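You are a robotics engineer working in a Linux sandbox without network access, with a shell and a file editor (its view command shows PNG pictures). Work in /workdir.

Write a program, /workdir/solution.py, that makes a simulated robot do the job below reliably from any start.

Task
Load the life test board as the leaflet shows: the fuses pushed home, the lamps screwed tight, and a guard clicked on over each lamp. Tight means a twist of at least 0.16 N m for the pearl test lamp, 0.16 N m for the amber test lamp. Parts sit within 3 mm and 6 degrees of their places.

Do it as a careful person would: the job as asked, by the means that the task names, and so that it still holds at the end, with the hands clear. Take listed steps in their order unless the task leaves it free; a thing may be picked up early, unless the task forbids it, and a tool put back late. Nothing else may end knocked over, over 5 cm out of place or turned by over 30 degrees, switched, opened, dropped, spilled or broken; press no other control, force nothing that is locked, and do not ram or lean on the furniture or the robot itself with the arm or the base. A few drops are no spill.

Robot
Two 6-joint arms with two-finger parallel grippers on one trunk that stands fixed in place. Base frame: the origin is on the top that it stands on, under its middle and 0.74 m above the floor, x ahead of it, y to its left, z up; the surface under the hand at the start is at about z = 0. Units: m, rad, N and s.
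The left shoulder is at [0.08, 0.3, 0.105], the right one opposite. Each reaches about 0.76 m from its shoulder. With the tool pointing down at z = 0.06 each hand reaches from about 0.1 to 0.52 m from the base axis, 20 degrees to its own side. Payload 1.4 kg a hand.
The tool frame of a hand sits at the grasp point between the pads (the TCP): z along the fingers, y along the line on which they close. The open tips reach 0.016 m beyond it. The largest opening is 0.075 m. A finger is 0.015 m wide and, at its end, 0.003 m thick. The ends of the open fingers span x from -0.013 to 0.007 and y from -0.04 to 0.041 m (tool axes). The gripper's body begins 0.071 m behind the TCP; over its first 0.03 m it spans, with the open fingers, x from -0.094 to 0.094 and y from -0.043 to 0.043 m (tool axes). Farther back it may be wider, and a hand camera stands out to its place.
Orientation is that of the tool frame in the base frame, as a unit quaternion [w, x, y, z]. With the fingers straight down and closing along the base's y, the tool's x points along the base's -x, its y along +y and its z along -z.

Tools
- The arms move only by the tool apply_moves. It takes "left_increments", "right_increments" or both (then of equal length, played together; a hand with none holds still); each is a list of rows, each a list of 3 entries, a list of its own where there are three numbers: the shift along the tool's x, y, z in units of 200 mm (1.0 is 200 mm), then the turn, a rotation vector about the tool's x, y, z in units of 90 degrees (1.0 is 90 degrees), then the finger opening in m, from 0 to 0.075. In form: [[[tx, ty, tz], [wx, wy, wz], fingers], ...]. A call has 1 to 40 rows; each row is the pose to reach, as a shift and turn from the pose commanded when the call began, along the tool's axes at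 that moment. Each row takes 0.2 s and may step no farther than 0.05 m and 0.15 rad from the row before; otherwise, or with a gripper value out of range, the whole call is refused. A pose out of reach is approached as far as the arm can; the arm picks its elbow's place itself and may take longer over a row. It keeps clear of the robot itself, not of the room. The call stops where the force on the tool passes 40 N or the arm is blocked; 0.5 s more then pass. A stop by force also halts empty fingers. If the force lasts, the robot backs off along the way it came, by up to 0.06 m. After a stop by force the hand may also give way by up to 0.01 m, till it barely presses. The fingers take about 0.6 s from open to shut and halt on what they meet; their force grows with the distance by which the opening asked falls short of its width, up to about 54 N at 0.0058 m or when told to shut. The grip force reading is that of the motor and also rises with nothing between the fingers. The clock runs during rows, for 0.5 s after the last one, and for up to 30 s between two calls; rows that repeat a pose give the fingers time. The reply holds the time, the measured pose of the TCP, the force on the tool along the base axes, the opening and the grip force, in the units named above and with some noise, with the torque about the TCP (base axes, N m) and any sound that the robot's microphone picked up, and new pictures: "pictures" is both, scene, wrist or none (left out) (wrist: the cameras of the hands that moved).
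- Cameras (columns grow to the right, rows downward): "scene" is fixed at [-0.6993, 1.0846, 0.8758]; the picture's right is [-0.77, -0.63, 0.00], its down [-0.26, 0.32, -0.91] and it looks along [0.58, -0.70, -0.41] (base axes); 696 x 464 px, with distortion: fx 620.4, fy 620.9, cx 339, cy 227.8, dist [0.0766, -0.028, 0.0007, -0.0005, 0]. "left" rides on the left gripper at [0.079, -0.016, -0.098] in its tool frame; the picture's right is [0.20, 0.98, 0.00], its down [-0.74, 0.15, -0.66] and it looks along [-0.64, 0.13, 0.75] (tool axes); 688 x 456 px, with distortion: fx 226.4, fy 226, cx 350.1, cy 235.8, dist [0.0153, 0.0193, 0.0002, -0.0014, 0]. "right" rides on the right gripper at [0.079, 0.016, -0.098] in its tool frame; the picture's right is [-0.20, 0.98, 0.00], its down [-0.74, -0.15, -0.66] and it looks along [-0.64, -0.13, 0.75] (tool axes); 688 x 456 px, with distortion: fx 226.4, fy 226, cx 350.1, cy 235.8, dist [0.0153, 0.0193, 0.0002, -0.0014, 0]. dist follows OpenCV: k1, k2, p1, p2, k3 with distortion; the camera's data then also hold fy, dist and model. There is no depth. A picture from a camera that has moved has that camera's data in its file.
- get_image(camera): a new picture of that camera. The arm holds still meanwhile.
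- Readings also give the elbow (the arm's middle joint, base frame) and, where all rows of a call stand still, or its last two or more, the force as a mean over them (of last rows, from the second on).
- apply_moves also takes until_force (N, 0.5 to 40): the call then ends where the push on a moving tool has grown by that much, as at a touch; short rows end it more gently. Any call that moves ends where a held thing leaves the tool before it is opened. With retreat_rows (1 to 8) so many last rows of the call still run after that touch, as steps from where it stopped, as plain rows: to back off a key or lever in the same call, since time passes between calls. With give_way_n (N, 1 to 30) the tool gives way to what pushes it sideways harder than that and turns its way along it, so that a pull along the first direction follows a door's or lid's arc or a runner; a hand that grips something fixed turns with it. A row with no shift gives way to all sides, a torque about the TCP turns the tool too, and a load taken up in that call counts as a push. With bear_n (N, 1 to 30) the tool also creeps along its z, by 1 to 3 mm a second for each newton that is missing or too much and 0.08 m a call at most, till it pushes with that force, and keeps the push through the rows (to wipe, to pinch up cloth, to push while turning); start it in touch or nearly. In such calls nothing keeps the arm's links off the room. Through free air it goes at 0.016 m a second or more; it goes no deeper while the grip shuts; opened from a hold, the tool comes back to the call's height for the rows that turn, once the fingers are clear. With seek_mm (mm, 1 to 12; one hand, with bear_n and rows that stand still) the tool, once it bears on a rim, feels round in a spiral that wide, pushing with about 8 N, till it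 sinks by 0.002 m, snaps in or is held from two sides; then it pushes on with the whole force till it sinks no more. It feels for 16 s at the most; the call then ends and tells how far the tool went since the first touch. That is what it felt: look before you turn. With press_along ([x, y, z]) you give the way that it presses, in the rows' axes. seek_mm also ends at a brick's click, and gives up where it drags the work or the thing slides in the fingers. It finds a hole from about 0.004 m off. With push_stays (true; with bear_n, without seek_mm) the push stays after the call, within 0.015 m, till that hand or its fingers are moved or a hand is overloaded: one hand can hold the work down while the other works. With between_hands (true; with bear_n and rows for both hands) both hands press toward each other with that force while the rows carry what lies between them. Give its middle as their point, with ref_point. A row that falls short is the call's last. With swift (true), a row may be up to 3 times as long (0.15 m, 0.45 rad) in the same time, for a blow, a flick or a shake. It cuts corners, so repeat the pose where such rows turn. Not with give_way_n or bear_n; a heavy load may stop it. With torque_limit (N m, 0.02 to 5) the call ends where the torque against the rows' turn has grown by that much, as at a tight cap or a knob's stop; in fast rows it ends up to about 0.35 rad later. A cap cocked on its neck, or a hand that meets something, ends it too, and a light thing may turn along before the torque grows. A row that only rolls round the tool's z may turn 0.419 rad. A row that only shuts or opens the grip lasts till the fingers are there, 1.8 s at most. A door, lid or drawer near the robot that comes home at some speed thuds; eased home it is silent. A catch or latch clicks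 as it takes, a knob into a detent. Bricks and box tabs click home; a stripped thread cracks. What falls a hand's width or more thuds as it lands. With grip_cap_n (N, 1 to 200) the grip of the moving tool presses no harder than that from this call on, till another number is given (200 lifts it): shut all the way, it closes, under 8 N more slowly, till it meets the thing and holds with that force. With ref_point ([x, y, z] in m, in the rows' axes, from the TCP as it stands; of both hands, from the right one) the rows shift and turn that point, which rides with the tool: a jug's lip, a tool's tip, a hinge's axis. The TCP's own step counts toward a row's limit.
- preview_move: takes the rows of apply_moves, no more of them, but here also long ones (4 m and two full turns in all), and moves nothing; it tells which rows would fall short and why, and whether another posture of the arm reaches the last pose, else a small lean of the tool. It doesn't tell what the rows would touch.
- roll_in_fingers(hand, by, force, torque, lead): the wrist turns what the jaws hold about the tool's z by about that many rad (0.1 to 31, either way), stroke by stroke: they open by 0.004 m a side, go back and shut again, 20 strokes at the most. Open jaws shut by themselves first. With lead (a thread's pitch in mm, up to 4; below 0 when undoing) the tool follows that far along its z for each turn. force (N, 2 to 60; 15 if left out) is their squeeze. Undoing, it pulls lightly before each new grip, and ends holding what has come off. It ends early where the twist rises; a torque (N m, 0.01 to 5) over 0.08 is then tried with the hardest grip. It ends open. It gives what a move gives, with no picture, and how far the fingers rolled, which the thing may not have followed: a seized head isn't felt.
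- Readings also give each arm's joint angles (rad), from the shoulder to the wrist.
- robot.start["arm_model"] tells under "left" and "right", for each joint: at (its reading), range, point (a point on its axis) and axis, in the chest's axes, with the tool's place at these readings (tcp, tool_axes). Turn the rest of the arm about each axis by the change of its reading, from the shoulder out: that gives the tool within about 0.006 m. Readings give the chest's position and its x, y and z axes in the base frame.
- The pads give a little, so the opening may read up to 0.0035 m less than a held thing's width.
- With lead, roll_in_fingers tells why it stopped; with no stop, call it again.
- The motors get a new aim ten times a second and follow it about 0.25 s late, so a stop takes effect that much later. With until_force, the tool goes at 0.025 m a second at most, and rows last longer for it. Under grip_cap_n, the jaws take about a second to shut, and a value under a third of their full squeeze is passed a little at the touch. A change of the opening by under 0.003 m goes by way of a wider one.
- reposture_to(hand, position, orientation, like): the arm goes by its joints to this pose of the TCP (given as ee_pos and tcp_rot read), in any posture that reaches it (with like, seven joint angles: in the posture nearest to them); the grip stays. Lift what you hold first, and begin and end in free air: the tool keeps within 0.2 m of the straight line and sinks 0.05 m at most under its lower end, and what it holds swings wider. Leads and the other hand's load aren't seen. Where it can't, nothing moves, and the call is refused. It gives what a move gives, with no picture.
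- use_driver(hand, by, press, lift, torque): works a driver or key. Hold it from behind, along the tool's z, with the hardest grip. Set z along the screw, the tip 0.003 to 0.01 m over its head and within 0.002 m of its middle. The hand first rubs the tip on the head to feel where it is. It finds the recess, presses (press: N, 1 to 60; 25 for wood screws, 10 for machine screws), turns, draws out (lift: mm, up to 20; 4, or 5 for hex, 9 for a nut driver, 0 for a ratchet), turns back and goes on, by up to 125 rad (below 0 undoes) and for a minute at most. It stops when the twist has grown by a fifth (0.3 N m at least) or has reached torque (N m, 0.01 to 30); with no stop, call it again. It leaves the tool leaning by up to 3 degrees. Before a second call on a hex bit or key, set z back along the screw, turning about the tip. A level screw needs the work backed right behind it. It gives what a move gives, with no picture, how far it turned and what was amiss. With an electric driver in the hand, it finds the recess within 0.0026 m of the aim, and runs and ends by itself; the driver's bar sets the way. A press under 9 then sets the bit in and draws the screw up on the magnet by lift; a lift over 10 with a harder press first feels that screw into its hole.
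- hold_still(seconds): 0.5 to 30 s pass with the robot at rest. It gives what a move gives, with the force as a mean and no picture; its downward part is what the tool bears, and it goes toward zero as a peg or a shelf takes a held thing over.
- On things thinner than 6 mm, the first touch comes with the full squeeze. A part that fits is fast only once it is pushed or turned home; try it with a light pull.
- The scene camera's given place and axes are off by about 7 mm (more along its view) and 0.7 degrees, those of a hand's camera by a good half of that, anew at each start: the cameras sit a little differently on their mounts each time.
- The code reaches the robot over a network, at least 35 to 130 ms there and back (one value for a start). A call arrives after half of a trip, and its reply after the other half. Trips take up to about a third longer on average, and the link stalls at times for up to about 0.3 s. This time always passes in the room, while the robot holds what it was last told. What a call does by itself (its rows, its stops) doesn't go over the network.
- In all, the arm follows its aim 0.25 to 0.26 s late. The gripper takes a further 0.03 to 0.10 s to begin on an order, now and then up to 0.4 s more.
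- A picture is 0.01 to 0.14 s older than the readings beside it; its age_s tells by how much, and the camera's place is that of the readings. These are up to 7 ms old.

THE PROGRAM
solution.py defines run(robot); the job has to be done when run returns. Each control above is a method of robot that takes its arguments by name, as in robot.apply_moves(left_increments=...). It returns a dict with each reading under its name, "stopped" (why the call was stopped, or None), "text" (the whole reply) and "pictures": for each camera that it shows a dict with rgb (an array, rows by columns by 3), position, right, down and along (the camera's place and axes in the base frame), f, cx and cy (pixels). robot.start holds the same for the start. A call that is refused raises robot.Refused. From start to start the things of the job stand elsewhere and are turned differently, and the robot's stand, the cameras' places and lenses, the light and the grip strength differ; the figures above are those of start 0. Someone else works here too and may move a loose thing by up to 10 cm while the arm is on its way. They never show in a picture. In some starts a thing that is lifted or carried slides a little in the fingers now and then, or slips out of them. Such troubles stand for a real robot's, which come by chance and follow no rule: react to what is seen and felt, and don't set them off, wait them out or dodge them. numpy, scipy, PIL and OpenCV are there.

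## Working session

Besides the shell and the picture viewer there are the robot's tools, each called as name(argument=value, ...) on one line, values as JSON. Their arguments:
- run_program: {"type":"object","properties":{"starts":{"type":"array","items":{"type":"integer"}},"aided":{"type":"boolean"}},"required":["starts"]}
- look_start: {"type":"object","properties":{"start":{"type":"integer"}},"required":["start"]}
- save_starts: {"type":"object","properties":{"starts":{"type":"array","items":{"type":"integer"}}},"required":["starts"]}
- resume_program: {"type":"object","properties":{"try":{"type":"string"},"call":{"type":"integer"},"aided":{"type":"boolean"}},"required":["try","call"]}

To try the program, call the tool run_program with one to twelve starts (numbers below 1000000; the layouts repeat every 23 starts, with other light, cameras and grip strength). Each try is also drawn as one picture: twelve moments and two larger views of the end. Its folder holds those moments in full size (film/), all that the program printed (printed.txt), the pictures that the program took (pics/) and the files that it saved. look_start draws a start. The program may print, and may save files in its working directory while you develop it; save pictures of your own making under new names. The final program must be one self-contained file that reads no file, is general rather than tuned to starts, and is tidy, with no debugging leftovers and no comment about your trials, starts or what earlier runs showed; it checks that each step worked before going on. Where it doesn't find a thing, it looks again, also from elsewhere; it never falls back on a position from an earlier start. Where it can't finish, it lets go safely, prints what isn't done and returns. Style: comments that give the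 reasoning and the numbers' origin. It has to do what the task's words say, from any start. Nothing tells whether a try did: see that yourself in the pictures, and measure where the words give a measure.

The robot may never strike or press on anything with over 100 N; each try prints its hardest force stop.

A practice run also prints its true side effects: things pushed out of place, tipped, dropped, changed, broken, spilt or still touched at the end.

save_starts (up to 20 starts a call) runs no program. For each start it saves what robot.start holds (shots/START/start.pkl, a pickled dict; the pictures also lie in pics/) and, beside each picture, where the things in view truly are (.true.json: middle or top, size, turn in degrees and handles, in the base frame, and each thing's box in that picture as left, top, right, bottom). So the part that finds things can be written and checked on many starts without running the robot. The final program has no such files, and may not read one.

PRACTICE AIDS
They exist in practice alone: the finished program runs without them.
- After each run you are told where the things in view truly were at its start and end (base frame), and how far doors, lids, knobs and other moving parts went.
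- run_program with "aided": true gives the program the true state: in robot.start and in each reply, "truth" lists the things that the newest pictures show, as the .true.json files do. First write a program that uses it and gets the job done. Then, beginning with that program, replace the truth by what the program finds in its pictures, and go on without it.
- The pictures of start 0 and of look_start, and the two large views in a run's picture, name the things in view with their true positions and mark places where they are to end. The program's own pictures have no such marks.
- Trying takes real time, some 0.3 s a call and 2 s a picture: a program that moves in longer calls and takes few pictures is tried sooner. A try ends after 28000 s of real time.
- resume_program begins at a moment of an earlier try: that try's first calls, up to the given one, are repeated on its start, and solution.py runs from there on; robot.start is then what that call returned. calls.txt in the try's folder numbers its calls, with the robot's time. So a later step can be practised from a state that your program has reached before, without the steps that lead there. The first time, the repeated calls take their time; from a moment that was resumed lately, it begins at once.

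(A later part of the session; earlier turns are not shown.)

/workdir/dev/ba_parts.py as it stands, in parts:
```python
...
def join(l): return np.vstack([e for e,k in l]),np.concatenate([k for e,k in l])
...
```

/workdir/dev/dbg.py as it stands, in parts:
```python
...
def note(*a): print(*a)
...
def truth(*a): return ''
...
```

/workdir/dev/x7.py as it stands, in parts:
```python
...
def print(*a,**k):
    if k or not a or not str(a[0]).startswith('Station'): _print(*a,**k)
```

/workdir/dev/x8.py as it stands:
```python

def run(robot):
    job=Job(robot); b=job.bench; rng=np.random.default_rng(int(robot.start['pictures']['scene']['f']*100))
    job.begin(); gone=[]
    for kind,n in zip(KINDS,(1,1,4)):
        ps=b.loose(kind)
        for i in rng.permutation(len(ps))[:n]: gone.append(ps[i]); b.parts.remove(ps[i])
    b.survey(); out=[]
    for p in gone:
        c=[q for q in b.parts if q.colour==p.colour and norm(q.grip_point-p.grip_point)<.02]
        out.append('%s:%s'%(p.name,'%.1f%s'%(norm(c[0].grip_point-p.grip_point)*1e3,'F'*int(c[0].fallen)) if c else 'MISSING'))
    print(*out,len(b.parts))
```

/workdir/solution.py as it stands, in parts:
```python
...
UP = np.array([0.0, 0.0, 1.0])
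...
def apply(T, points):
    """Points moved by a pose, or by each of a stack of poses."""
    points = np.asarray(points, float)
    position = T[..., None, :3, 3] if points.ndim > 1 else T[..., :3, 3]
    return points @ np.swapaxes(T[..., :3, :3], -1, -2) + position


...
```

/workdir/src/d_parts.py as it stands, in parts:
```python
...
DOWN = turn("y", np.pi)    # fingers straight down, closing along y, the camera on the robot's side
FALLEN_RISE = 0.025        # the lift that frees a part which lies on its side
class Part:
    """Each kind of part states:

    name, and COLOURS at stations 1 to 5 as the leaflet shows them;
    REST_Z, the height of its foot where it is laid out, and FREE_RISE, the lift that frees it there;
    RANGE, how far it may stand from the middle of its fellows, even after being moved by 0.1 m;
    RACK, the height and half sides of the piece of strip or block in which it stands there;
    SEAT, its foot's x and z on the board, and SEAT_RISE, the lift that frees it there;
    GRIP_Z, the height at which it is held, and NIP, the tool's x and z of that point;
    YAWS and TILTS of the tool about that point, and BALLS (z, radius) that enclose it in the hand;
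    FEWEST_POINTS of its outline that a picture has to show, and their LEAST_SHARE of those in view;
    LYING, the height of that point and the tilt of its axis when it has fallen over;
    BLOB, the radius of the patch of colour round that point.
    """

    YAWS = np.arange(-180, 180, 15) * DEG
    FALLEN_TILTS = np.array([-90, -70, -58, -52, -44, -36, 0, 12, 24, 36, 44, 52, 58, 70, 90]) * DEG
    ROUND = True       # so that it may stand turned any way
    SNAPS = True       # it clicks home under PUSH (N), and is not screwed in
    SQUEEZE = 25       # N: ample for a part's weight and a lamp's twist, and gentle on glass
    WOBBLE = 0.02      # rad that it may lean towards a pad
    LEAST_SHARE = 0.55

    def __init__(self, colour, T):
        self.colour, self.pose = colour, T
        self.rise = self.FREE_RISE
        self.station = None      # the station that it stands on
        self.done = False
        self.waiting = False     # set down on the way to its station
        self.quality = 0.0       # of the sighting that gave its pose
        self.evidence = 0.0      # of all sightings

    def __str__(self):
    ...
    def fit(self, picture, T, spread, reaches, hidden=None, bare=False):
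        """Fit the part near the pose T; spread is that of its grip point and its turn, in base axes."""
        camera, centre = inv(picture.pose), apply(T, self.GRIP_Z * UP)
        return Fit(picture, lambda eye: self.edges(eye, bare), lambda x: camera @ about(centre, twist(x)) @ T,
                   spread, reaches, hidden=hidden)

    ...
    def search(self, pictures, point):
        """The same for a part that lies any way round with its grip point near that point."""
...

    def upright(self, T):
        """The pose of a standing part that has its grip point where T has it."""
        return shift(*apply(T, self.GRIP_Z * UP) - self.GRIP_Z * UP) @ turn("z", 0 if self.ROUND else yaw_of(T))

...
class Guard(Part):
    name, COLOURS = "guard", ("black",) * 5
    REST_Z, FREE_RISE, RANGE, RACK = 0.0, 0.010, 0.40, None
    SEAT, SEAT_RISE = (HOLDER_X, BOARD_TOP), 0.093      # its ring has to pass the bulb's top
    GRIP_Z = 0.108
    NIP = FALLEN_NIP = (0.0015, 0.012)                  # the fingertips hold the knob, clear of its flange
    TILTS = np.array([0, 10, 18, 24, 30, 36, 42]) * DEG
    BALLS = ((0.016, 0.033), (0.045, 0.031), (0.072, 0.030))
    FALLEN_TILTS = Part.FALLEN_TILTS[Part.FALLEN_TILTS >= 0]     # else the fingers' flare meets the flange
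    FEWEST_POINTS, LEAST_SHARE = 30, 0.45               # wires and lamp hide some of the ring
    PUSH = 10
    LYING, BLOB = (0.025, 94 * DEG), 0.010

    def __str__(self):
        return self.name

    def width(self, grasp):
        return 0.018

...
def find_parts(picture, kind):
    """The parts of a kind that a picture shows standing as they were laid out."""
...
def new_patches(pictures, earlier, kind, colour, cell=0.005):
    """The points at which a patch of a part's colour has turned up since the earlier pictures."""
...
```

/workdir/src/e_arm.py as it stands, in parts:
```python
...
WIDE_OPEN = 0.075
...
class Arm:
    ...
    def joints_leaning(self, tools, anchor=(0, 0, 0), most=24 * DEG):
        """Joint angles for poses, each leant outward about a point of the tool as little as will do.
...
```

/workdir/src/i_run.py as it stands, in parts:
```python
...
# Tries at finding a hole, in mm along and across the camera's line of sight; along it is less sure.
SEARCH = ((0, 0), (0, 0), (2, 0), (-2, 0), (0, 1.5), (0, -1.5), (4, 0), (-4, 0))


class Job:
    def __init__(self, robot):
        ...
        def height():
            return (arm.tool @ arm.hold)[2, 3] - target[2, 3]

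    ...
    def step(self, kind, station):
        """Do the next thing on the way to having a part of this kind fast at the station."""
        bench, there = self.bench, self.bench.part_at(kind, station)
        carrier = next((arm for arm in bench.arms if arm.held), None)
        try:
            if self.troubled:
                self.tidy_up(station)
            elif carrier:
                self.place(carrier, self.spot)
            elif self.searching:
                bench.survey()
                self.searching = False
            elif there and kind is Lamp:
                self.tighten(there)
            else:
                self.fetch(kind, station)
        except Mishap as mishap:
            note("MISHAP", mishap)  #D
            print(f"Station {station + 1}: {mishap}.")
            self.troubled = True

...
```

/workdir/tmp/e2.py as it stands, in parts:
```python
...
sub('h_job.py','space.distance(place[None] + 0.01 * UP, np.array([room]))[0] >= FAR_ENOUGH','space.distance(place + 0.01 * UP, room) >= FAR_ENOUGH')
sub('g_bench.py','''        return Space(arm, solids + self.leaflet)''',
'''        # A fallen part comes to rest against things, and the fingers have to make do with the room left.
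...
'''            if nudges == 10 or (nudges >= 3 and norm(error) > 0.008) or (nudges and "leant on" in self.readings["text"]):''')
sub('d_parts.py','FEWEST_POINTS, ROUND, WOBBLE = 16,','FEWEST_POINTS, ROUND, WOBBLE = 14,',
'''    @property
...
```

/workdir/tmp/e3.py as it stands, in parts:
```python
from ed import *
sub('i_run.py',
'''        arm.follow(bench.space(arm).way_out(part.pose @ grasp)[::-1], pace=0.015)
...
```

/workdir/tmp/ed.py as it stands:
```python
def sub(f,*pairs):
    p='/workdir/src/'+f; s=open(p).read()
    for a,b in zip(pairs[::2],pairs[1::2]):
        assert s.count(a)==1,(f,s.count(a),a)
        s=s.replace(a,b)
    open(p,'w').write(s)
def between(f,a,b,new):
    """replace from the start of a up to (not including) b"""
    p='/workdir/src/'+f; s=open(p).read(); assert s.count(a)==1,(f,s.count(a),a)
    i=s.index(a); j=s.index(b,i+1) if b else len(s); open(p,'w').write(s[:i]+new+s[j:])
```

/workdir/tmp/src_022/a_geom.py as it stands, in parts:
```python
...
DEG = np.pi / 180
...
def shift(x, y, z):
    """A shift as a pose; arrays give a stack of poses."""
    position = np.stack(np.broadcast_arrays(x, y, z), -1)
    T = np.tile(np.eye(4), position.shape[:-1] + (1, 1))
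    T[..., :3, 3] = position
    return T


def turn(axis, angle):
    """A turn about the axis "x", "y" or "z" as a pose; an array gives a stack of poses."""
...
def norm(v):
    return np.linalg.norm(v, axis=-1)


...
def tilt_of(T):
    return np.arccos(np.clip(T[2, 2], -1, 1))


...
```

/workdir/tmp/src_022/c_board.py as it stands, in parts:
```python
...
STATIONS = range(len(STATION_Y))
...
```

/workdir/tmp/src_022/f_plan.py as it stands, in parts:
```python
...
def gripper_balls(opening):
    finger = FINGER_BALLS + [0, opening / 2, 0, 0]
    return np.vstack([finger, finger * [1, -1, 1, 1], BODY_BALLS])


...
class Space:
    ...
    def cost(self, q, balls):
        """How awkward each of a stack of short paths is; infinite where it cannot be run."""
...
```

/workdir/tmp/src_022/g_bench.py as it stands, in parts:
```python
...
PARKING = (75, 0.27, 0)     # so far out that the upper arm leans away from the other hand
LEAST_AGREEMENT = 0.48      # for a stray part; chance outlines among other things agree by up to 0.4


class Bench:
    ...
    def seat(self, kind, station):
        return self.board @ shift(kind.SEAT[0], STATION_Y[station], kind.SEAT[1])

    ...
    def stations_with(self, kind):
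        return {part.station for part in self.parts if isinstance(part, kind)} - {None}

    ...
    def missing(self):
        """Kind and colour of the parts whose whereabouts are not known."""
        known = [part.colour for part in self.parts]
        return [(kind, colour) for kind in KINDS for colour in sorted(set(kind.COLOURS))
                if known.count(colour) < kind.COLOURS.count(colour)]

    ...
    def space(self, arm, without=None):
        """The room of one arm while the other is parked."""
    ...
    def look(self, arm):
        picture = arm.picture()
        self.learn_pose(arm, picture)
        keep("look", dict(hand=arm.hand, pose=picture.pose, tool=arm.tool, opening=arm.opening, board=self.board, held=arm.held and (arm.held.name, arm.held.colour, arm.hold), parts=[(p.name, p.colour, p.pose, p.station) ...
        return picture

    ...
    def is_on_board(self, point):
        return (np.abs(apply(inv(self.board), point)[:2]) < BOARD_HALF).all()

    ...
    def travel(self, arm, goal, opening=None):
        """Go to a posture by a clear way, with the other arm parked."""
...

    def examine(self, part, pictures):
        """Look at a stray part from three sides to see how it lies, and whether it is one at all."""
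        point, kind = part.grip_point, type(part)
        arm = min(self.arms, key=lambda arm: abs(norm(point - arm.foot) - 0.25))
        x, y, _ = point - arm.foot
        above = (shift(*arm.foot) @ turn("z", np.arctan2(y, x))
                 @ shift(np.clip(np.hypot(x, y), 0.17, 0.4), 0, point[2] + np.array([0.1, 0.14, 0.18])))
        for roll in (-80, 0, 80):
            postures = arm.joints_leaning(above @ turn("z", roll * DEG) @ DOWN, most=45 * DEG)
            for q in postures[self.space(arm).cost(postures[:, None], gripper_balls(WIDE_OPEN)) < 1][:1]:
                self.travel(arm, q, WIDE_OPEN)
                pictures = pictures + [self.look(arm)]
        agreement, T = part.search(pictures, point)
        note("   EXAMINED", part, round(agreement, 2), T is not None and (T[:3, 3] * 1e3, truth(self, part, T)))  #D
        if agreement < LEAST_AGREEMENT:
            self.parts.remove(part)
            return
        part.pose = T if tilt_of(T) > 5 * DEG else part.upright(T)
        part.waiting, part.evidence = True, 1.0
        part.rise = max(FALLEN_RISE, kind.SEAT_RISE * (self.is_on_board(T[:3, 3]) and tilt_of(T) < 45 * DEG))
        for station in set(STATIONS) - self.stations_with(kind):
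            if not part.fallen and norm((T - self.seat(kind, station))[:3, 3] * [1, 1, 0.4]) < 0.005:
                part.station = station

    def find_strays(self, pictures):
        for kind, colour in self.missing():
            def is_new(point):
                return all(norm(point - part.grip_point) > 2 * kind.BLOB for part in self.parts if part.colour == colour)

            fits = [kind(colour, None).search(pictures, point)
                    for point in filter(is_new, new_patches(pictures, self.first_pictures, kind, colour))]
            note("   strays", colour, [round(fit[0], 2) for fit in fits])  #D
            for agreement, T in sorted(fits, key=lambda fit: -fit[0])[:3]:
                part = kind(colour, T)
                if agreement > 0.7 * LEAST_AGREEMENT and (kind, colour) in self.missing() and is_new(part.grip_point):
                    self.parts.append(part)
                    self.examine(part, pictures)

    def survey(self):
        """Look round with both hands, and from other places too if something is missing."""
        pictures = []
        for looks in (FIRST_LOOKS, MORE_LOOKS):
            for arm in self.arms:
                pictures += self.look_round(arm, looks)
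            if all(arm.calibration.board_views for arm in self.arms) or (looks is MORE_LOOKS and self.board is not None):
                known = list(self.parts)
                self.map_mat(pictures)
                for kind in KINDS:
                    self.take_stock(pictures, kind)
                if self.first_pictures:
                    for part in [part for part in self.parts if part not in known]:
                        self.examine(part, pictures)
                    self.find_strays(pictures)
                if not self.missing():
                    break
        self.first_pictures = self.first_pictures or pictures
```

```bash
cd /workdir; for s in 25 26 30 31 35 36 37 6; do echo == $s;  grep -E "EXAMINED|NEW|MISHAP|GONE|strays|PLAN" runs/024_start$s/trace.txt | cut -c1-190 | sed -n '16,80p' | sed 's/np.float64//g; s/(array([^)]*), //' | grep -v "NEW.*\(fuse\|lamp\)"; done
```

```text
== 25
[48 96s]    NEW guard [240.7 688.3] 1.59
[48 96s]    NEW guard [137.9 552.9] 1.79
[48 96s]    NEW guard [220.1 582.3] 2.16
[48 96s]    NEW guard [415.3 569. ] 2.36
[55 124s]    EXAMINED blue fuse 0.81 'TRUE [0.191, 0.281, 0.023] err [-0.6 -0.2 -0.1] tilt 0/0.7 yaw 1/0.1')
[63 144s]    EXAMINED pearl lamp 0.8 'TRUE [0.277, -0.091, 0.049] err [1.4 0.1 0.2] tilt 0/4.0 yaw 6/-2.6')
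[71 165s]    EXAMINED guard 0.83 'TRUE [0.252, 0.687, 0.057] err [-1.2  0.5  2.5] tilt 0/0.7 yaw -35/72.8')
[77 181s]    EXAMINED guard 0.65 'TRUE [0.144, 0.557, 0.057] err [-1.1 -0.2  0.9] tilt 0/0.4 yaw 17/-2.7')
[83 196s]    EXAMINED guard 0.69 'TRUE [0.227, 0.582, 0.057] err [-1.3  0.7  0.7] tilt 0/0.3 yaw 1/-32.6')
[89 212s]    EXAMINED guard 0.84 'TRUE [0.421, 0.56, 0.057] err [-0.5  1.6  1.3] tilt 0/0.6 yaw -38/42.6')
== 26
[48 96s]    NEW guard [227.  208.6] 2.32
[48 96s]    NEW guard [235.7  63.1] 2.02
[48 96s]    NEW guard [122.8  95.7] 1.3
[48 96s]    NEW guard [440.6  39.4] 1.44
[54 115s]    EXAMINED red fuse 0.99 'TRUE [0.189, -0.213, 0.023] err [-0.1  0.6  0.7] tilt 0/0.6 yaw 16/16.1')
[60 132s]    EXAMINED amber lamp 0.86 'TRUE [0.29, -0.562, 0.049] err [ 4.6 -4.1  2.9] tilt 0/17.4 yaw 34/-162.9')
[68 154s]    EXAMINED guard 0.66 'TRUE [0.227, 0.202, 0.057] err [ 0.6 -0.9 -1. ] tilt 0/0.0 yaw 25/-64.2')
[74 170s]    EXAMINED guard 0.68 'TRUE [0.225, 0.055, 0.057] err [0.5 0.2 0.1] tilt 0/0.2 yaw 1/-4.1')
[80 186s]    EXAMINED guard 0.58 'TRUE [0.115, 0.094, 0.057] err [0.6 0.2 1.8] tilt 0/0.4 yaw 8/-3.5')
[86 201s]    EXAMINED guard 0.79 'TRUE [0.428, 0.018, 0.057] err [ 0.5  0.  -0.1] tilt 0/0.1 yaw -4/-19.0')
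== 30
[48 98s]    NEW guard [136.7 472.9] 1.69
[48 98s]    NEW guard [243.1 478.9] 2.32
[48 98s]    NEW guard [270.7 359. ] 1.97
[48 98s]    NEW guard [186.9 305.1] 1.57
[51 118s]    EXAMINED blue fuse 0.94 'TRUE [0.123, 0.03, 0.023] err [-0.4  0.4  0.8] tilt 0/2.6 yaw -19/-18.5')
[59 137s]    EXAMINED pearl lamp 0.97 'TRUE [0.371, -0.29, 0.049] err [ 1.5 -0.   1.1] tilt 0/6.3 yaw 19/165.9')
[67 158s]    EXAMINED guard 0.62 'TRUE [0.138, 0.472, 0.057] err [-0.1  0.8 -0.4] tilt 0/0.4 yaw 28/0.1')
[73 174s]    EXAMINED guard 0.69 'TRUE [0.244, 0.479, 0.057] err [-0.1  0.2 -0.6] tilt 0/0.1 yaw 6/0.2')
[79 191s]    EXAMINED guard 0.63 'TRUE [0.272, 0.36, 0.057] err [0.  0.3 0.2] tilt 0/0.2 yaw -5/0.2')
[85 207s]    EXAMINED guard 0.37 'TRUE [0.189, 0.305, 0.057] err [-0.6  0.4  0.2] tilt 0/0.1 yaw -13/0.2')
[85 207s]    strays black [0.0, (0.53), 0.0, 0.0, 0.0, (0.22), 0.0, 0.0, 0.0, (0.17), 0.0, 0.0]
[92 234s]    EXAMINED guard 0.08 'TRUE [0.189, 0.305, 0.057] err [ 230.4 -498.8   -6.5] tilt 0/37.4 yaw -13/-115.7')
[115 288s]    NEW guard [186.9 305.1] 1.98
[122 326s]    EXAMINED guard 0.42 'TRUE [0.189, 0.305, 0.057] err [-0.8  0.5  0.2] tilt 0/0.1 yaw -13/0.3')
[122 326s]    strays black [0.0, 0.0, 0.0, 0.0, 0.0, (0.14), 0.0, (0.1), 0.0, (0.13), (0.14), (0.41), 0.0, (0.22), (0.1)
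[129 367s]    EXAMINED guard 0.12 'TRUE [0.189, 0.305, 0.057] err [ 252.9 -541.1  -12.8] tilt 0/43.7 yaw -13/-165.2')
== 31
[48 93s]    NEW guard [299.2  51.2] 1.87
[48 93s]    NEW guard [130.1  61.5] 2.14
[48 93s]    NEW guard [ 98.  151.7] 1.05
[48 93s]    NEW guard [262.7 148.8] 1.39
[54 112s]    EXAMINED blue fuse 0.95 'TRUE [0.181, -0.016, 0.023] err [ 0.2 -0.4  0.9] tilt 0/0.7 yaw -1/-1.9')
[60 129s]    EXAMINED amber lamp 0.93 'TRUE [0.318, -0.479, 0.049] err [ 1.  -1.5  1.8] tilt 0/5.8 yaw 0/135.8')
[68 152s]    EXAMINED guard 0.58 'TRUE [0.309, 0.064, 0.057] err [-0.1 -0.4 -0.1] tilt 0/0.3 yaw -2/1.0')
[74 168s]    EXAMINED guard 0.57 'TRUE [0.14, 0.069, 0.057] err [ 0.3 -0.   0.9] tilt 0/0.3 yaw 7/1.4')
[80 183s]    EXAMINED guard 0.5 'TRUE [0.106, 0.158, 0.057] err [0.6 0.  2.5] tilt 0/0.4 yaw 16/1.1')
[86 197s]    EXAMINED guard 0.58 'TRUE [0.271, 0.161, 0.057] err [ 0.   0.5 -0.4] tilt 0/0.3 yaw 36/-29.1')
== 35
[48 94s]    NEW guard [137.8  90.4] 2.2
[48 94s]    NEW guard [297.3 198.9] 1.74
[48 94s]    NEW guard [224.3 106.7] 1.82
[48 94s]    NEW guard [305.1  98.8] 1.4
[54 113s]    EXAMINED blue fuse 0.96 'TRUE [0.187, -0.153, 0.023] err [ 0.2 -0.  -0.1] tilt 0/2.1 yaw 10/-168.3')
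[60 131s]    EXAMINED pearl lamp 0.88 'TRUE [0.18, -0.529, 0.049] err [ 2.2 -2.5 -0.9] tilt 0/6.3 yaw -24/59.9')
[68 152s]    EXAMINED guard 0.63 'TRUE [0.133, 0.086, 0.057] err [ 0.2 -0.2  1.8] tilt 0/0.4 yaw 5/-0.6')
[74 167s]    EXAMINED guard 0.75 'TRUE [0.293, 0.191, 0.057] err [0.1 1.2 0.6] tilt 0/0.1 yaw -9/-0.8')
[80 183s]    EXAMINED guard 0.76 'TRUE [0.22, 0.1, 0.057] err [-0.8  0.6  0.7] tilt 0/0.0 yaw 3/-0.7')
[86 199s]    EXAMINED guard 0.77 'TRUE [0.3, 0.089, 0.057] err [-0.4  1.   0.5] tilt 0/0.1 yaw 3/-45.6')
== 36
[48 92s]    NEW guard [130.3 411.2] 1.51
[48 92s]    NEW guard [259.4 474.5] 2.49
[48 92s]    NEW guard [153.9 268.7] 1.77
[48 92s]    NEW guard [388.4 392.7] 3.05
[55 119s]    EXAMINED red fuse 0.98 'TRUE [0.154, 0.073, 0.023] err [-0.6  0.  -0.3] tilt 0/0.5 yaw 1/2.2')
[63 138s]    EXAMINED pearl lamp 0.71 'TRUE [0.31, -0.286, 0.049] err [1.8 0.6 0.5] tilt 0/4.1 yaw -2/-177.7')
[71 158s]    EXAMINED guard 0.62 'TRUE [0.133, 0.424, 0.057] err [-0.5  1.8  3. ] tilt 0/0.5 yaw 0/2.0')
[77 174s]    EXAMINED guard 0.65 'TRUE [0.259, 0.491, 0.057] err [-2.2  1.   1.6] tilt 0/0.7 yaw -9/2.1')
[83 191s]    EXAMINED guard 0.75 'TRUE [0.161, 0.283, 0.057] err [-0.  -0.3  1. ] tilt 0/0.2 yaw -18/2.6')
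[89 206s]    EXAMINED guard 0.65 'TRUE [0.39, 0.415, 0.057] err [-3.2  1.5  0.4] tilt 0/0.9 yaw 14/-28.1')
== 37
[48 95s]    NEW guard [118.  492.8] 2.03
[48 95s]    NEW guard [285.8 523.1] 1.97
[48 95s]    NEW guard [166.1 400.2] 1.8
[48 95s]    NEW guard [276.7 390.1] 2.53
[55 122s]    EXAMINED red fuse 0.92 'TRUE [0.169, 0.072, 0.023] err [-0.  -0.5  0.3] tilt 0/0.7 yaw 8/-171.7')
[63 141s]    EXAMINED pearl lamp 0.68 'TRUE [0.219, -0.279, 0.049] err [ -8.  -17.8  -0.7] tilt 0/23.1 yaw 13/73.8')
[71 161s]    EXAMINED guard 0.71 'TRUE [0.157, 0.49, 0.057] err [-0.5  0.9  0. ] tilt 0/0.3 yaw 23/-5.5')
[77 178s]    EXAMINED guard 0.7 'TRUE [0.325, 0.504, 0.057] err [-1.8  1.6  2.3] tilt 0/0.5 yaw -20/-50.3')
[83 193s]    EXAMINED guard 0.76 'TRUE [0.196, 0.394, 0.057] err [-0.3  0.9 -0.2] tilt 0/0.3 yaw 37/54.5')
[89 210s]    EXAMINED guard 0.72 'TRUE [0.304, 0.374, 0.057] err [-0.5  0.1 -0. ] tilt 0/0.3 yaw 6/-35.5')
== 6
[48 94s]    NEW guard [301.1 429.4] 2.96
[48 94s]    NEW guard [115.5 446.8] 1.11
[48 94s]    NEW guard [285.6 541.9] 3.22
[48 94s]    NEW guard [183.  344.1] 1.8
[55 122s]    EXAMINED blue fuse 0.87 'TRUE [0.164, 0.019, 0.023] err [0.1 0.2 0.4] tilt 0/0.5 yaw -1/-0.5')
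[63 142s]    EXAMINED amber lamp 0.95 'TRUE [0.177, -0.187, 0.049] err [2.5 0.7 0.8] tilt 0/6.9 yaw 14/179.2')
[71 164s]    EXAMINED guard 0.73 'TRUE [0.295, 0.42, 0.057] err [-0.4  0.2 -0. ] tilt 0/0.4 yaw -21/-45.9')
[77 179s]    EXAMINED guard 0.7 'TRUE [0.111, 0.441, 0.057] err [-0.4 -0.8  1.6] tilt 0/0.8 yaw 25/-1.8')
[83 195s]    EXAMINED guard 0.73 'TRUE [0.281, 0.532, 0.057] err [-0.5  1.6  0.9] tilt 0/0.5 yaw 22/-15.9')
[89 211s]    EXAMINED guard 0.51 'TRUE [0.175, 0.334, 0.057] err [-0.1 -0.1 -0.5] tilt 0/0.3 yaw 12/-1.0')
```

```bash
cd /workdir/tmp && python3 - <<'E'
from ed import *
between('g_bench.py','    def examine(self, part, pictures):','    def find_strays(','''    def look_at(self, point):
        """Pictures of a point from close by and from three sides."""
        arm = min(self.arms, key=lambda arm: abs(norm(point - arm.foot) - 0.25))
        x, y, _ = point - arm.foot
        above = (shift(*arm.foot) @ turn("z", np.arctan2(y, x))
                 @ shift(np.clip(np.hypot(x, y), 0.17, 0.4), 0, point[2] + np.array([0.1, 0.14, 0.18])))
        pictures = []
        for roll in (-80, 0, 80):
            postures = arm.joints_leaning(above @ turn("z", roll * DEG) @ DOWN, most=45 * DEG)
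            for q in postures[self.space(arm).cost(postures[:, None], gripper_balls(WIDE_OPEN)) < 1][:1]:
                self.travel(arm, q, WIDE_OPEN)
                pictures.append(self.look(arm))
        return pictures

    def examine(self, part, pictures):
        """See how a stray part lies, and whether it is one at all."""
        point, kind = part.grip_point, type(part)
        views = self.look_at(point)
        T = part.standing_in(views, point)
        note("   STANDING", part, T is not None and truth(self, part, T))  #D
        if T is None:
            agreement, T = part.search(pictures + views, point)
            note("   EXAMINED", part, round(agreement, 2), T is not None and (T[:3, 3] * 1e3, truth(self, part, T)))  #D
            if agreement < kind.LEAST_AGREEMENT:
                self.parts.remove(part)
                return
            part.waiting = True
            part.rise = max(FALLEN_RISE, kind.SEAT_RISE * (self.is_on_board(T[:3, 3]) and tilt_of(T) < 45 * DEG))
        part.pose, part.evidence = T if tilt_of(T) > 5 * DEG else part.upright(T), 1.0
        # A round bulb shows its lean only to some 25 degrees; but right over a seat, a part stands in it.
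        for station in set(STATIONS) - self.stations_with(kind):
            off_seat = (part.upright(T) - self.seat(kind, station))[:3, 3]
            if tilt_of(T) < 25 * DEG and norm(off_seat * [1, 1, 0.4]) < 0.005:
                part.pose, part.station = part.upright(T), station
        if not self.is_new(part, part.grip_point, 0.01):
            self.parts.remove(part)

    def is_new(self, part, point, distance):
        """Whether all other known parts of this one's colour are that far from a point."""
        return all(norm(point - other.grip_point) > distance
                   for other in self.parts if other.colour == part.colour and other is not part)

''')
between('g_bench.py','    def find_strays(self, pictures):','    def survey(','''    def find_strays(self, pictures):
        """Search for the missing parts wherever their colour has turned up since the first look round."""
        for kind, colour in self.missing():
            sample = kind(colour, None)
            fits = [sample.search(pictures, point) for point in new_patches(pictures, self.first_pictures, kind, colour)
                    if self.is_new(sample, point, 2 * kind.BLOB)]
            note("   strays", colour, [float(round(fit[0], 2)) for fit in fits])  #D
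            for agreement, T in sorted(fits, key=lambda fit: -fit[0])[:3]:
                part = kind(colour, T)
                if (agreement > 0.7 * kind.LEAST_AGREEMENT and (kind, colour) in self.missing()
                        and self.is_new(part, part.grip_point, 2 * kind.BLOB)):
                    self.parts.append(part)
                    self.examine(part, pictures)

''')
sub('g_bench.py','''LEAST_AGREEMENT = 0.48      # for a stray part; chance outlines among other things agree by up to 0.4
''','')
sub('d_parts.py','''    LEAST_SHARE = 0.55

''','''    LEAST_SHARE = 0.55
    LEAST_AGREEMENT = 0.48     # of a stray part with close views; chance outlines agree by up to 0.4

''',
'''    FEWEST_POINTS, LEAST_SHARE = 30, 0.45               # wires and lamp hide some of the ring
''','''    FEWEST_POINTS, LEAST_SHARE, LEAST_AGREEMENT = 30, 0.45, 0.35     # wires and lamp hide some of the ring
''',
'''    def upright(self, T):
''','''    def standing_in(self, pictures, point):
        """The part's pose if it stands near a point as it was laid out, else None.

        Views from different sides agree on its place only if it truly stands at that height.
        """
        poses = []
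        for picture in pictures:
            poses += [sight.pose for sight in find_parts(picture, type(self))
                      if sight.colour == self.colour and norm(sight.grip_point - point) < 0.02][:1]
        if len(poses) > 1 and np.ptp([T[:2, 3] for T in poses], axis=0).max() < 0.005:
            return poses[0]
        return None

    def upright(self, T):
''',
'''    GRIP_Z, the height at which it is held, and NIP, the tool's x and z of that point;
''','''    GRIP_Z, the height at which it is held, and NIP or FALLEN_NIP, the tool's x and z of that point;
''')
E
cd /workdir; dev/mk.sh x8.py
```

```text
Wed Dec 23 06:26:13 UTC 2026
```

run_program(starts=[26,30,37,6], aided=true)

```text
start 26: the program ran to its end; ended at 196 s after 84 calls; force stops 0; side effects: none; picture: runs/025_start26/film.png
truly, at the start (base frame, m): red fuse middle [0.15, -0.074, 0.023], turned -74.0 degrees; blue fuse middle [0.176, -0.166, 0.023], turned -74.0 degrees; red fuse middle [0.163, -0.12, 0.023], turned -74.0 degrees; red fuse middle [0.189, -0.213, 0.023], turned -74.0 degrees; blue fuse middle [0.137, -0.028, 0.023], turned -74.0 degrees; pearl test lamp middle [0.395, -0.582, 0.049], turned -56.0 degrees; amber test lamp middle [0.29, -0.562, 0.049], turned -56.0 degrees; pearl test lamp middle [0.435, -0.508, 0.049], turned -56.0 degrees; pearl test lamp middle [0.333, -0.624, 0.049], turned -56.0 degrees; amber test lamp middle [0.352, -0.519, 0.049], turned -56.0 degrees; wire guard middle [0.115, 0.094, 0.057], turned -82.0 degrees; wire guard middle [0.225, 0.055, 0.057], turned -89.0 degrees; wire guard middle [0.227, 0.202, 0.057], turned -65.0 degrees; wire guard middle [0.428, 0.018, 0.057], turned -94.0 degrees; wire guard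 middle [0.417, 0.108, 0.057], turned -81.0 degrees; small parts crate middle [0.62, 0.28, 0.045], turned -91.0 degrees
truly, at the end (base frame, m): red fuse middle [0.15, -0.074, 0.023], turned -74.0 degrees; blue fuse middle [0.176, -0.166, 0.023], turned -74.0 degrees; red fuse middle [0.163, -0.12, 0.023], turned -74.0 degrees; red fuse middle [0.189, -0.213, 0.023], turned -74.0 degrees; blue fuse middle [0.137, -0.028, 0.023], turned -74.0 degrees; pearl test lamp middle [0.395, -0.582, 0.049], turned -56.0 degrees; amber test lamp middle [0.29, -0.562, 0.049], turned -56.0 degrees; pearl test lamp middle [0.333, -0.624, 0.049], turned -56.0 degrees; amber test lamp middle [0.352, -0.519, 0.049], turned -56.0 degrees; wire guard middle [0.115, 0.094, 0.057], turned -82.0 degrees; wire guard middle [0.225, 0.055, 0.057], turned -89.0 degrees; wire guard middle [0.227, 0.202, 0.057], turned -65.0 degrees; wire guard middle [0.428, 0.018, 0.057], turned -94.0 degrees; wire guard middle [0.417, 0.108, 0.057], turned -81.0 degrees; lamp holding block middle [0.373, -0.551, 0.012], turned -56.0 degrees; leaflet middle [0.602, -0.153, 0.133], turned -91.0 degrees
fuse:0.5 lamp:2.7 guard:2.3 guard:1.7 guard:1.3 guard:2.9 15

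start 30: the program ran to its end; ended at 320 s after 122 calls; force stops 0; side effects: none; picture: runs/025_start30/film.png
truly, at the start (base frame, m): red fuse middle [0.154, 0.121, 0.023], turned -109.0 degrees; blue fuse middle [0.123, 0.03, 0.023], turned -109.0 degrees; red fuse middle [0.138, 0.076, 0.023], turned -109.0 degrees; red fuse middle [0.107, -0.015, 0.023], turned -109.0 degrees; blue fuse middle [0.17, 0.167, 0.023], turned -109.0 degrees; pearl test lamp middle [0.441, -0.265, 0.049], turned -71.0 degrees; amber test lamp middle [0.345, -0.219, 0.049], turned -71.0 degrees; pearl test lamp middle [0.499, -0.205, 0.049], turned -71.0 degrees; pearl test lamp middle [0.371, -0.29, 0.049], turned -71.0 degrees; amber test lamp middle [0.416, -0.194, 0.049], turned -71.0 degrees; wire guard middle [0.138, 0.472, 0.057], turned -62.0 degrees; wire guard middle [0.189, 0.305, 0.057], turned -103.0 degrees; wire guard middle [0.244, 0.479, 0.057], turned -84.0 degrees; wire guard middle [0.272, 0.36, 0.057], turned -95.0 degrees; wire guard middle [0.361, 0.438, 0.057], turned -83.0 degrees; lamp holding block middle [0.429, -0.23, 0.012], turned -71.0 degrees
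truly, at the end (base frame, m): red fuse middle [0.154, 0.121, 0.023], turned -109.0 degrees; blue fuse middle [0.123, 0.03, 0.023], turned -109.0 degrees; red fuse middle [0.138, 0.076, 0.023], turned -109.0 degrees; red fuse middle [0.107, -0.015, 0.023], turned -109.0 degrees; blue fuse middle [0.17, 0.167, 0.023], turned -109.0 degrees; pearl test lamp middle [0.441, -0.265, 0.049], turned -71.0 degrees; amber test lamp middle [0.345, -0.219, 0.049], turned -71.0 degrees; pearl test lamp middle [0.499, -0.205, 0.049], turned -71.0 degrees; pearl test lamp middle [0.371, -0.29, 0.049], turned -71.0 degrees; amber test lamp middle [0.416, -0.194, 0.049], turned -71.0 degrees; wire guard middle [0.138, 0.472, 0.057], turned -62.0 degrees; wire guard middle [0.189, 0.305, 0.057], turned -103.0 degrees; wire guard middle [0.244, 0.479, 0.057], turned -84.0 degrees; wire guard middle [0.272, 0.36, 0.057], turned -95.0 degrees; wire guard middle [0.361, 0.438, 0.057], turned -83.0 degrees; fuse holding strip middle [0.138, 0.076, 0.009], turned -109.0 degrees
fuse:0.6 lamp:0.9 guard:1.2 guard:1.2 guard:0.8 guard:0.5 15

start 37: the program ran to its end; ended at 200 s after 89 calls; force stops 0; side effects: none; picture: runs/025_start37/film.png
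truly, at the start (base frame, m): blue fuse middle [0.182, -0.024, 0.023], turned -82.0 degrees; red fuse middle [0.175, 0.024, 0.023], turned -82.0 degrees; red fuse middle [0.188, -0.071, 0.023], turned -82.0 degrees; pearl test lamp middle [0.292, -0.262, 0.049], turned -77.0 degrees; amber test lamp middle [0.202, -0.205, 0.049], turned -77.0 degrees; pearl test lamp middle [0.356, -0.208, 0.049], turned -77.0 degrees; pearl test lamp middle [0.219, -0.279, 0.049], turned -77.0 degrees; amber test lamp middle [0.275, -0.188, 0.049], turned -77.0 degrees; wire guard middle [0.157, 0.49, 0.057], turned -67.0 degrees; wire guard middle [0.196, 0.394, 0.057], turned -53.0 degrees; wire guard middle [0.325, 0.504, 0.057], turned -110.0 degrees; wire guard middle [0.304, 0.374, 0.057], turned -84.0 degrees; wire guard middle [0.387, 0.416, 0.057], turned -96.0 degrees; leaflet middle [0.54, 0.212, 0.133], turned -88.0 degrees; lamp holding block middle [0.283, -0.225, 0.012], turned -77.0 degrees; fuse holding strip middle [0.175, 0.024, 0.009], turned -82.0 degrees
truly, at the end (base frame, m): blue fuse middle [0.182, -0.024, 0.023], turned -82.0 degrees; red fuse middle [0.175, 0.024, 0.023], turned -82.0 degrees; red fuse middle [0.188, -0.071, 0.023], turned -82.0 degrees; pearl test lamp middle [0.292, -0.262, 0.049], turned -77.0 degrees; amber test lamp middle [0.202, -0.205, 0.049], turned -77.0 degrees; pearl test lamp middle [0.356, -0.208, 0.049], turned -77.0 degrees; pearl test lamp middle [0.219, -0.279, 0.049], turned -77.0 degrees; wire guard middle [0.157, 0.49, 0.057], turned -67.0 degrees; wire guard middle [0.196, 0.394, 0.057], turned -53.0 degrees; wire guard middle [0.325, 0.504, 0.057], turned -110.0 degrees; wire guard middle [0.304, 0.374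, 0.057], turned -84.0 degrees; wire guard middle [0.387, 0.416, 0.057], turned -96.0 degrees; leaflet middle [0.54, 0.212, 0.133], turned -88.0 degrees; lamp holding block middle [0.283, -0.225, 0.012], turned -77.0 degrees; small parts crate middle [0.62, 0.58, 0.045], turned -91.0 degrees; fuse holding strip middle [0.175, 0.024, 0.009], turned -82.0 degrees
fuse:0.5 lamp:7.4F guard:0.6 guard:2.4 guard:2.0 guard:0.5 15

start 6: the program ran to its end; ended at 199 s after 89 calls; force stops 0; side effects: none; picture: runs/025_start6/film.png
truly, at the start (base frame, m): red fuse middle [0.166, 0.115, 0.023], turned -91.0 degrees; blue fuse middle [0.164, 0.019, 0.023], turned -91.0 degrees; red fuse middle [0.165, 0.067, 0.023], turned -91.0 degrees; red fuse middle [0.163, -0.029, 0.023], turned -91.0 degrees; blue fuse middle [0.167, 0.163, 0.023], turned -91.0 degrees; pearl test lamp middle [0.268, -0.243, 0.049], turned -76.0 degrees; amber test lamp middle [0.177, -0.187, 0.049], turned -76.0 degrees; pearl test lamp middle [0.332, -0.188, 0.049], turned -76.0 degrees; amber test lamp middle [0.25, -0.169, 0.049], turned -76.0 degrees; wire guard middle [0.111, 0.441, 0.057], turned -65.0 degrees; wire guard middle [0.175, 0.334, 0.057], turned -78.0 degrees; wire guard middle [0.281, 0.532, 0.057], turned -68.0 degrees; wire guard middle [0.295, 0.42, 0.057], turned -111.0 degrees; wire guard middle [0.433, 0.491, 0.057], turned -108.0 degrees; lamp holding block middle [0.259, -0.206, 0.012], turned -76.0 degrees; leaflet middle [0.489, 0.21, 0.133], turned -89.0 degrees
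truly, at the end (base frame, m): red fuse middle [0.166, 0.115, 0.023], turned -91.0 degrees; blue fuse middle [0.164, 0.019, 0.023], turned -91.0 degrees; red fuse middle [0.165, 0.067, 0.023], turned -91.0 degrees; red fuse middle [0.163, -0.029, 0.023], turned -91.0 degrees; blue fuse middle [0.167, 0.163, 0.023], turned -91.0 degrees; pearl test lamp middle [0.268, -0.243, 0.049], turned -76.0 degrees; amber test lamp middle [0.177, -0.187, 0.049], turned -76.0 degrees; amber test lamp middle [0.25, -0.169, 0.049], turned -76.0 degrees; wire guard middle [0.111, 0.441, 0.057], turned -65.0 degrees; wire guard middle [0.175, 0.334, 0.057], turned -78.0 degrees; wire guard middle [0.281, 0.532, 0.057], turned -68.0 degrees; wire guard middle [0.295, 0.42, 0.057], turned -111.0 degrees; wire guard middle [0.433, 0.491, 0.057], turned -108.0 degrees; leaflet middle [0.489, 0.21, 0.133], turned -89.0 degrees; fuse holding strip middle [0.165, 0.067, 0.009], turned -91.0 degrees; lamp holding block middle [0.259, -0.206, 0.012], turned -76.0 degrees
fuse:0.9 lamp:2.1 guard:0.7 guard:3.5 guard:2.3 guard:2.4 15
```

```bash
cd /workdir; for s in 26 30 37 6; do echo == $s;  grep -E "EXAMINED|STANDING|MISHAP|GONE|strays|PLAN" runs/025_start$s/trace.txt | cut -c1-190 | sed 's/np.float64//g; s/(array([^)]*), //' ; done; grep NEW runs/025_start30/trace.txt | tail -n +16;  grep "NEW pearl" runs/025_start37/trace.txt
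```

```text
== 26
[52 109s]    STANDING blue fuse TRUE [0.137, -0.028, 0.023] err [0.1 0.2 1. ] tilt 0/0.0 yaw 16/15.5
[58 124s]    STANDING amber lamp TRUE [0.29, -0.562, 0.049] err [-1.3 -2.2  1.4] tilt 0/0.0 yaw 34/-4.1
[66 144s]    STANDING guard False
[66 144s]    EXAMINED guard 0.69 'TRUE [0.227, 0.202, 0.057] err [ 0.7 -1.5 -1.9] tilt 0/0.2 yaw 25/-4.3')
[72 163s]    STANDING guard False
[72 163s]    EXAMINED guard 0.63 'TRUE [0.115, 0.094, 0.057] err [0.8 0.5 1.7] tilt 0/0.4 yaw 8/-3.5')
[78 179s]    STANDING guard False
[78 179s]    EXAMINED guard 0.62 'TRUE [0.225, 0.055, 0.057] err [0.5 0.3 0.1] tilt 0/0.2 yaw 1/11.1')
[84 196s]    STANDING guard TRUE [0.428, 0.018, 0.057] err [0.2 0.8 0.1] tilt 0/0.0 yaw -4/-4.1
== 30
[51 116s]    STANDING blue fuse False
[51 116s]    EXAMINED blue fuse 0.96 'TRUE [0.123, 0.03, 0.023] err [-0.2  0.3  0.9] tilt 0/1.5 yaw -19/-18.8')
[59 135s]    STANDING pearl lamp TRUE [0.371, -0.29, 0.049] err [-0.9 -3.  -0.8] tilt 0/0.0 yaw 19/0.3
[67 155s]    STANDING guard TRUE [0.138, 0.472, 0.057] err [ 0.3 -0.  -0.2] tilt 0/0.0 yaw 28/0.3
[73 169s]    STANDING guard TRUE [0.244, 0.479, 0.057] err [-0.2 -1.  -0.1] tilt 0/0.0 yaw 6/0.3
[79 183s]    STANDING guard False
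[79 183s]    EXAMINED guard 0.34 'TRUE [0.189, 0.305, 0.057] err [-0.5  0.2 -0.2] tilt 0/0.1 yaw -13/0.2')
[85 200s]    STANDING guard False
[85 200s]    EXAMINED guard 0.7 'TRUE [0.272, 0.36, 0.057] err [ 0.3  0.2 -0.2] tilt 0/0.3 yaw -5/0.2')
[85 200s]    strays black [0.56, 0.0, 0.0, 0.0, 0.0, 0.0, 0.0, 0.16, 0.11, 0.14]
[92 229s]    STANDING guard False
[92 229s]    EXAMINED guard 0.11 'TRUE [0.189, 0.305, 0.057] err [ 223.8 -507.6   -1.4] tilt 0/44.1 yaw -13/-103.8')
[122 320s]    STANDING guard False
[122 320s]    EXAMINED guard 0.41 'TRUE [0.189, 0.305, 0.057] err [-0.7  0.2 -0.3] tilt 0/0.1 yaw -13/0.3')
== 37
[55 120s]    STANDING red fuse TRUE [0.175, 0.024, 0.023] err [0.5 0.4 0.8] tilt 0/0.0 yaw 8/7.2
[63 137s]    STANDING pearl lamp False
[63 137s]    EXAMINED pearl lamp 0.71 'TRUE [0.219, -0.279, 0.049] err [ -7.9 -12.4  -3.3] tilt 0/9.8 yaw 13/143.7')
[71 158s]    STANDING guard TRUE [0.157, 0.49, 0.057] err [-0.5  0.6  0.2] tilt 0/0.0 yaw 23/-5.4
[77 173s]    STANDING guard TRUE [0.196, 0.394, 0.057] err [-0.1  0.6 -0.2] tilt 0/0.0 yaw 37/-5.4
[83 186s]    STANDING guard TRUE [0.325, 0.504, 0.057] err [-1.   0.8  0.5] tilt 0/0.0 yaw -20/-5.4
[89 200s]    STANDING guard TRUE [0.304, 0.374, 0.057] err [-0.7 -0.  -0.1] tilt 0/0.0 yaw 6/-5.4
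== 6
[55 121s]    STANDING blue fuse TRUE [0.164, 0.019, 0.023] err [0.2 0.4 0.7] tilt 0/0.0 yaw -1/-1.3
[63 138s]    STANDING amber lamp TRUE [0.177, -0.187, 0.049] err [-0.2 -0.1  0.6] tilt 0/0.0 yaw 14/-0.9
[71 159s]    STANDING guard TRUE [0.295, 0.42, 0.057] err [-0.7  0.3 -0. ] tilt 0/0.0 yaw -21/-0.9
[77 171s]    STANDING guard TRUE [0.111, 0.441, 0.057] err [ 0.2 -0.3 -1.2] tilt 0/0.0 yaw 25/-0.9
[83 185s]    STANDING guard TRUE [0.281, 0.532, 0.057] err [-0.7  0.8  0.5] tilt 0/0.0 yaw 22/-0.9
[89 199s]    STANDING guard TRUE [0.175, 0.334, 0.057] err [ 0.2  0.  -0.6] tilt 0/0.0 yaw 12/-0.9
[48 97s]    NEW blue fuse [118.9  29.2] 2.45
[48 97s]    NEW pearl lamp [ 365.5 -294.4] 7.6
[48 97s]    NEW guard [136.5 472.4] 1.71
[48 97s]    NEW guard [242.8 478.6] 2.26
[48 97s]    NEW guard [186.6 304.6] 1.59
[48 97s]    NEW guard [270.2 358.4] 1.91
[115 284s]    NEW guard [186.6 304.6] 1.96
[26 44s]    NEW pearl lamp [ 244.8 -284.8] 3.4
[26 44s]    NEW pearl lamp [ 314.9 -261.2] 3.47
[26 44s]    NEW pearl lamp [ 368.8 -203.9] 0.65
[48 94s]    NEW pearl lamp [ 244.7 -282.9] 3.35
```

```bash
cd /workdir/tmp && python3 - <<'E'
from ed import *
between('d_parts.py','    def standing_in(self, pictures, point):','    def upright(self, T):','')
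between('g_bench.py','''        point, kind = part.grip_point, type(part)
        views = self.look_at(point)''','        # A round bulb shows its lean','''        point, kind = part.grip_point, type(part)
        agreement, T = part.search(pictures + self.look_at(point), point)
        note("   EXAMINED", part, round(agreement, 2), T is not None and (T[:3, 3] * 1e3, truth(self, part, T)))  #D
        if agreement < kind.LEAST_AGREEMENT or not self.is_new(part, apply(T, kind.GRIP_Z * UP), 0.01):
            self.parts.remove(part)
            return
        part.pose = T if tilt_of(T) > 5 * DEG else part.upright(T)
        part.waiting, part.evidence = True, 1.0
        part.rise = max(FALLEN_RISE, kind.SEAT_RISE * (self.is_on_board(T[:3, 3]) and tilt_of(T) < 45 * DEG))
''')
sub('g_bench.py','''        if not self.is_new(part, part.grip_point, 0.01):
            self.parts.remove(part)
''','',
'''                    for part in [part for part in self.parts if part not in known]:
''','''                    # From one side a fallen part may pass for a standing one, but not from several.
                    for part in [part for part in self.parts if part not in known and part.evidence < 1.5]:
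''')
sub('i_run.py','''        except Mishap as mishap:
            note("MISHAP", mishap)  #D
''','''        except TROUBLES as mishap:
            note("MISHAP", mishap)  #D
''','''            except Mishap as mishap:
                print(f"While finishing: {mishap}.")
''','''            except TROUBLES as mishap:
                print(f"While finishing: {mishap}.")
''','''            except Mishap as mishap:
                print(f"While looking round: {mishap}.")
''','''            except TROUBLES as mishap:
                print(f"While looking round: {mishap}.")
''','''(-4, 0))

''','''(-4, 0))
TROUBLES = (Mishap, np.linalg.LinAlgError, cv2.error)     # a fit that degenerates is tried again like any step

''')
E
cd /workdir && cat > dev/final.py <<'E'
"""Build the final solution.py: all modules without the trace lines; report unused or undefined names."""
import ast,glob,re,builtins,collections
src=''.join(open(f).read() for f in sorted(glob.glob('/workdir/src/[a-z]_*.py')))
src=''.join(l for l in src.splitlines(True) if not l.rstrip().endswith('#D')).rstrip()+'\n'
open('/workdir/solution.py','w').write(src)
t=ast.parse(src); loads=collections.Counter(); defs=set()
for n in ast.walk(t):
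    if isinstance(n,ast.Name): (loads.update([n.id]) if isinstance(n.ctx,ast.Load) else defs.add(n.id))
    elif isinstance(n,ast.Attribute): (loads.update(['.'+n.attr]) if isinstance(n.ctx,ast.Load) else defs.add(n.attr))
    elif isinstance(n,(ast.FunctionDef,ast.ClassDef)): defs.add(n.name)
    elif isinstance(n,ast.arg): defs.add(n.arg)
    elif isinstance(n,ast.alias): defs.add(n.asname or n.name)
    elif isinstance(n,ast.ExceptHandler) and n.name: defs.add(n.name)
print('unused:',sorted(d for d in defs if not loads[d] and not loads['.'+d] and not d.startswith('_')))
print('undefined:',sorted(l for l in loads if l[0]!='.' and l not in defs and not hasattr(builtins,l)))
for f in ast.walk(t):
    if isinstance(f,ast.FunctionDef):
        used={n.id for n in ast.walk(f) if isinstance(n,ast.Name) and isinstance(n.ctx,ast.Load)}
        st={n.id for n in ast.walk(f) if isinstance(n,ast.Name) and isinstance(n.ctx,ast.Store)}|{a.arg for a in f.args.args}
        u=st-used-{'_','self','cls'}
        if u: print('  local unused in',f.name,u)
L=src.splitlines(); print(len(L),'lines; over 120:',[(i+1,len(l)) for i,l in enumerate(L) if len(l)>120])
print('blank runs:',len(re.findall(r'\n\n\n\n',src)), 'leftovers:',re.findall(r'\b(?:note|truth|keep)\(|#D|truth',src))
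E
python3 dev/final.py
```

```text
unused: ['on_level', 'wrap']
undefined: []
  local unused in width {'grasp'}
  local unused in opening {'grasp'}
  local unused in width {'grasp'}
  local unused in opening {'grasp'}
  local unused in edges {'bare'}
  local unused in cover {'picture', 'mask', 'T'}
2176 lines; over 120: [(511, 121), (716, 121), (924, 124), (985, 121), (1179, 121), (1513, 123), (1561, 122), (1688, 121), (2043, 124), (2153, 125)]
blank runs: 0 leftovers: []
```

```bash
cd /workdir; for n in 511 716 924 985 1179 1513 1561 1688 2043 2153; do sed -n "${n}p" solution.py; done; grep -n "\.read\b" solution.py; grep -n "^# ------" -B3 solution.py | head -50
```

```text
        return shift(0, 0, self.GRIP_Z) @ turn("z", yaw) @ turn("y", -tilt) @ DOWN @ shift(-self.nip[0], 0, -self.nip[1])
        rims = ((0.0291, 0, -1, 1, 32), (0.0291, 0.0112, 1, 1, 32), (0.0261, 0, -1, -1, 24), (0.0261, 0.0112, 1, -1, 24),
        return self.chain.solve(inv(self.base()) @ tool @ inv(twist(x[self.LOCAL]))) - x[self.ZERO] - x[self.PLAY] * heading
        return self.chain.solve(pose(Rotation.from_quat([x, y, z, w]).as_matrix(), self.readings[self.hand + "_ee_pos"]))
            if nudges == 10 or (nudges >= 3 and norm(error) > 0.008) or (nudges and "leant on" in self.readings["text"]):
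        seen = [part for picture in pictures for part in find_parts(picture, kind) if not self.is_on_board(part.grip_point)
            return Fit(picture, lambda eye: part.edges(eye, True), lambda x: camera @ about(centre, twist(x)) @ arm.taken,
            if all(arm.calibration.board_views for arm in self.arms) or (looks is MORE_LOOKS and self.board is not None):
        parts = [part for part in bench.parts if part.colour == kind.COLOURS[station] and not part.done and not part.fallen]
            arm.move(shift(0, 0, min(depth, arm.hold[2, 3] + 0.003) if arm.hold[2, 2] < -0.95 else depth) @ tool, free=False)
147:        self.read = pose(nearest_rotation(axes), data["position"])   # by the motors
148:        self.pose = self.read                                        # best estimate
9-from scipy.sparse.csgraph import dijkstra
10-from scipy.spatial.transform import Rotation
11-
12:# ---------------------------------------------------------------- geometry
--
124-    return y, np.stack([(function(x + step * e) - y) / step for e in np.eye(len(x))], -1)
125-
126-
127:# ---------------------------------------------------------------- pictures
--
344-        self.score = self.count * self.share - 0.5 * x @ prior @ x
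345-
346-
347:# ---------------------------------------------------------------- the board
--
442-    return [solid(T @ turn("y", 36 * DEG), 0, 0.33, 0, 0.21) for _, T in sorted(guesses, key=lambda g: -g[0])[:1]]
443-
444-
445:# ---------------------------------------------------------------- the parts
--
777-    return [places[i, j] + levels[gain[:, i, j].argmax()] * UP for _, i, j in peaks(gain.max(0), 16, 9, 0.25)]
778-
779-
780:# ---------------------------------------------------------------- the arms
--
1218-                break
1219-
1220-
1221:# ---------------------------------------------------------------- keeping clear
--
1358-        return nodes[path[1:]]
1359-
1360-
1361:# ---------------------------------------------------------------- what is known of the bench
--
1700-        self.first_pictures = self.first_pictures or pictures
1701-
1702-
1703:# ---------------------------------------------------------------- who takes what
--
1841-    return max(strokes, key=lambda stroke: len(stroke[1]) - 30 * norm(low[:3, 3] - stroke[0].foot))
1842-
1843-
1844:# ---------------------------------------------------------------- the job
```

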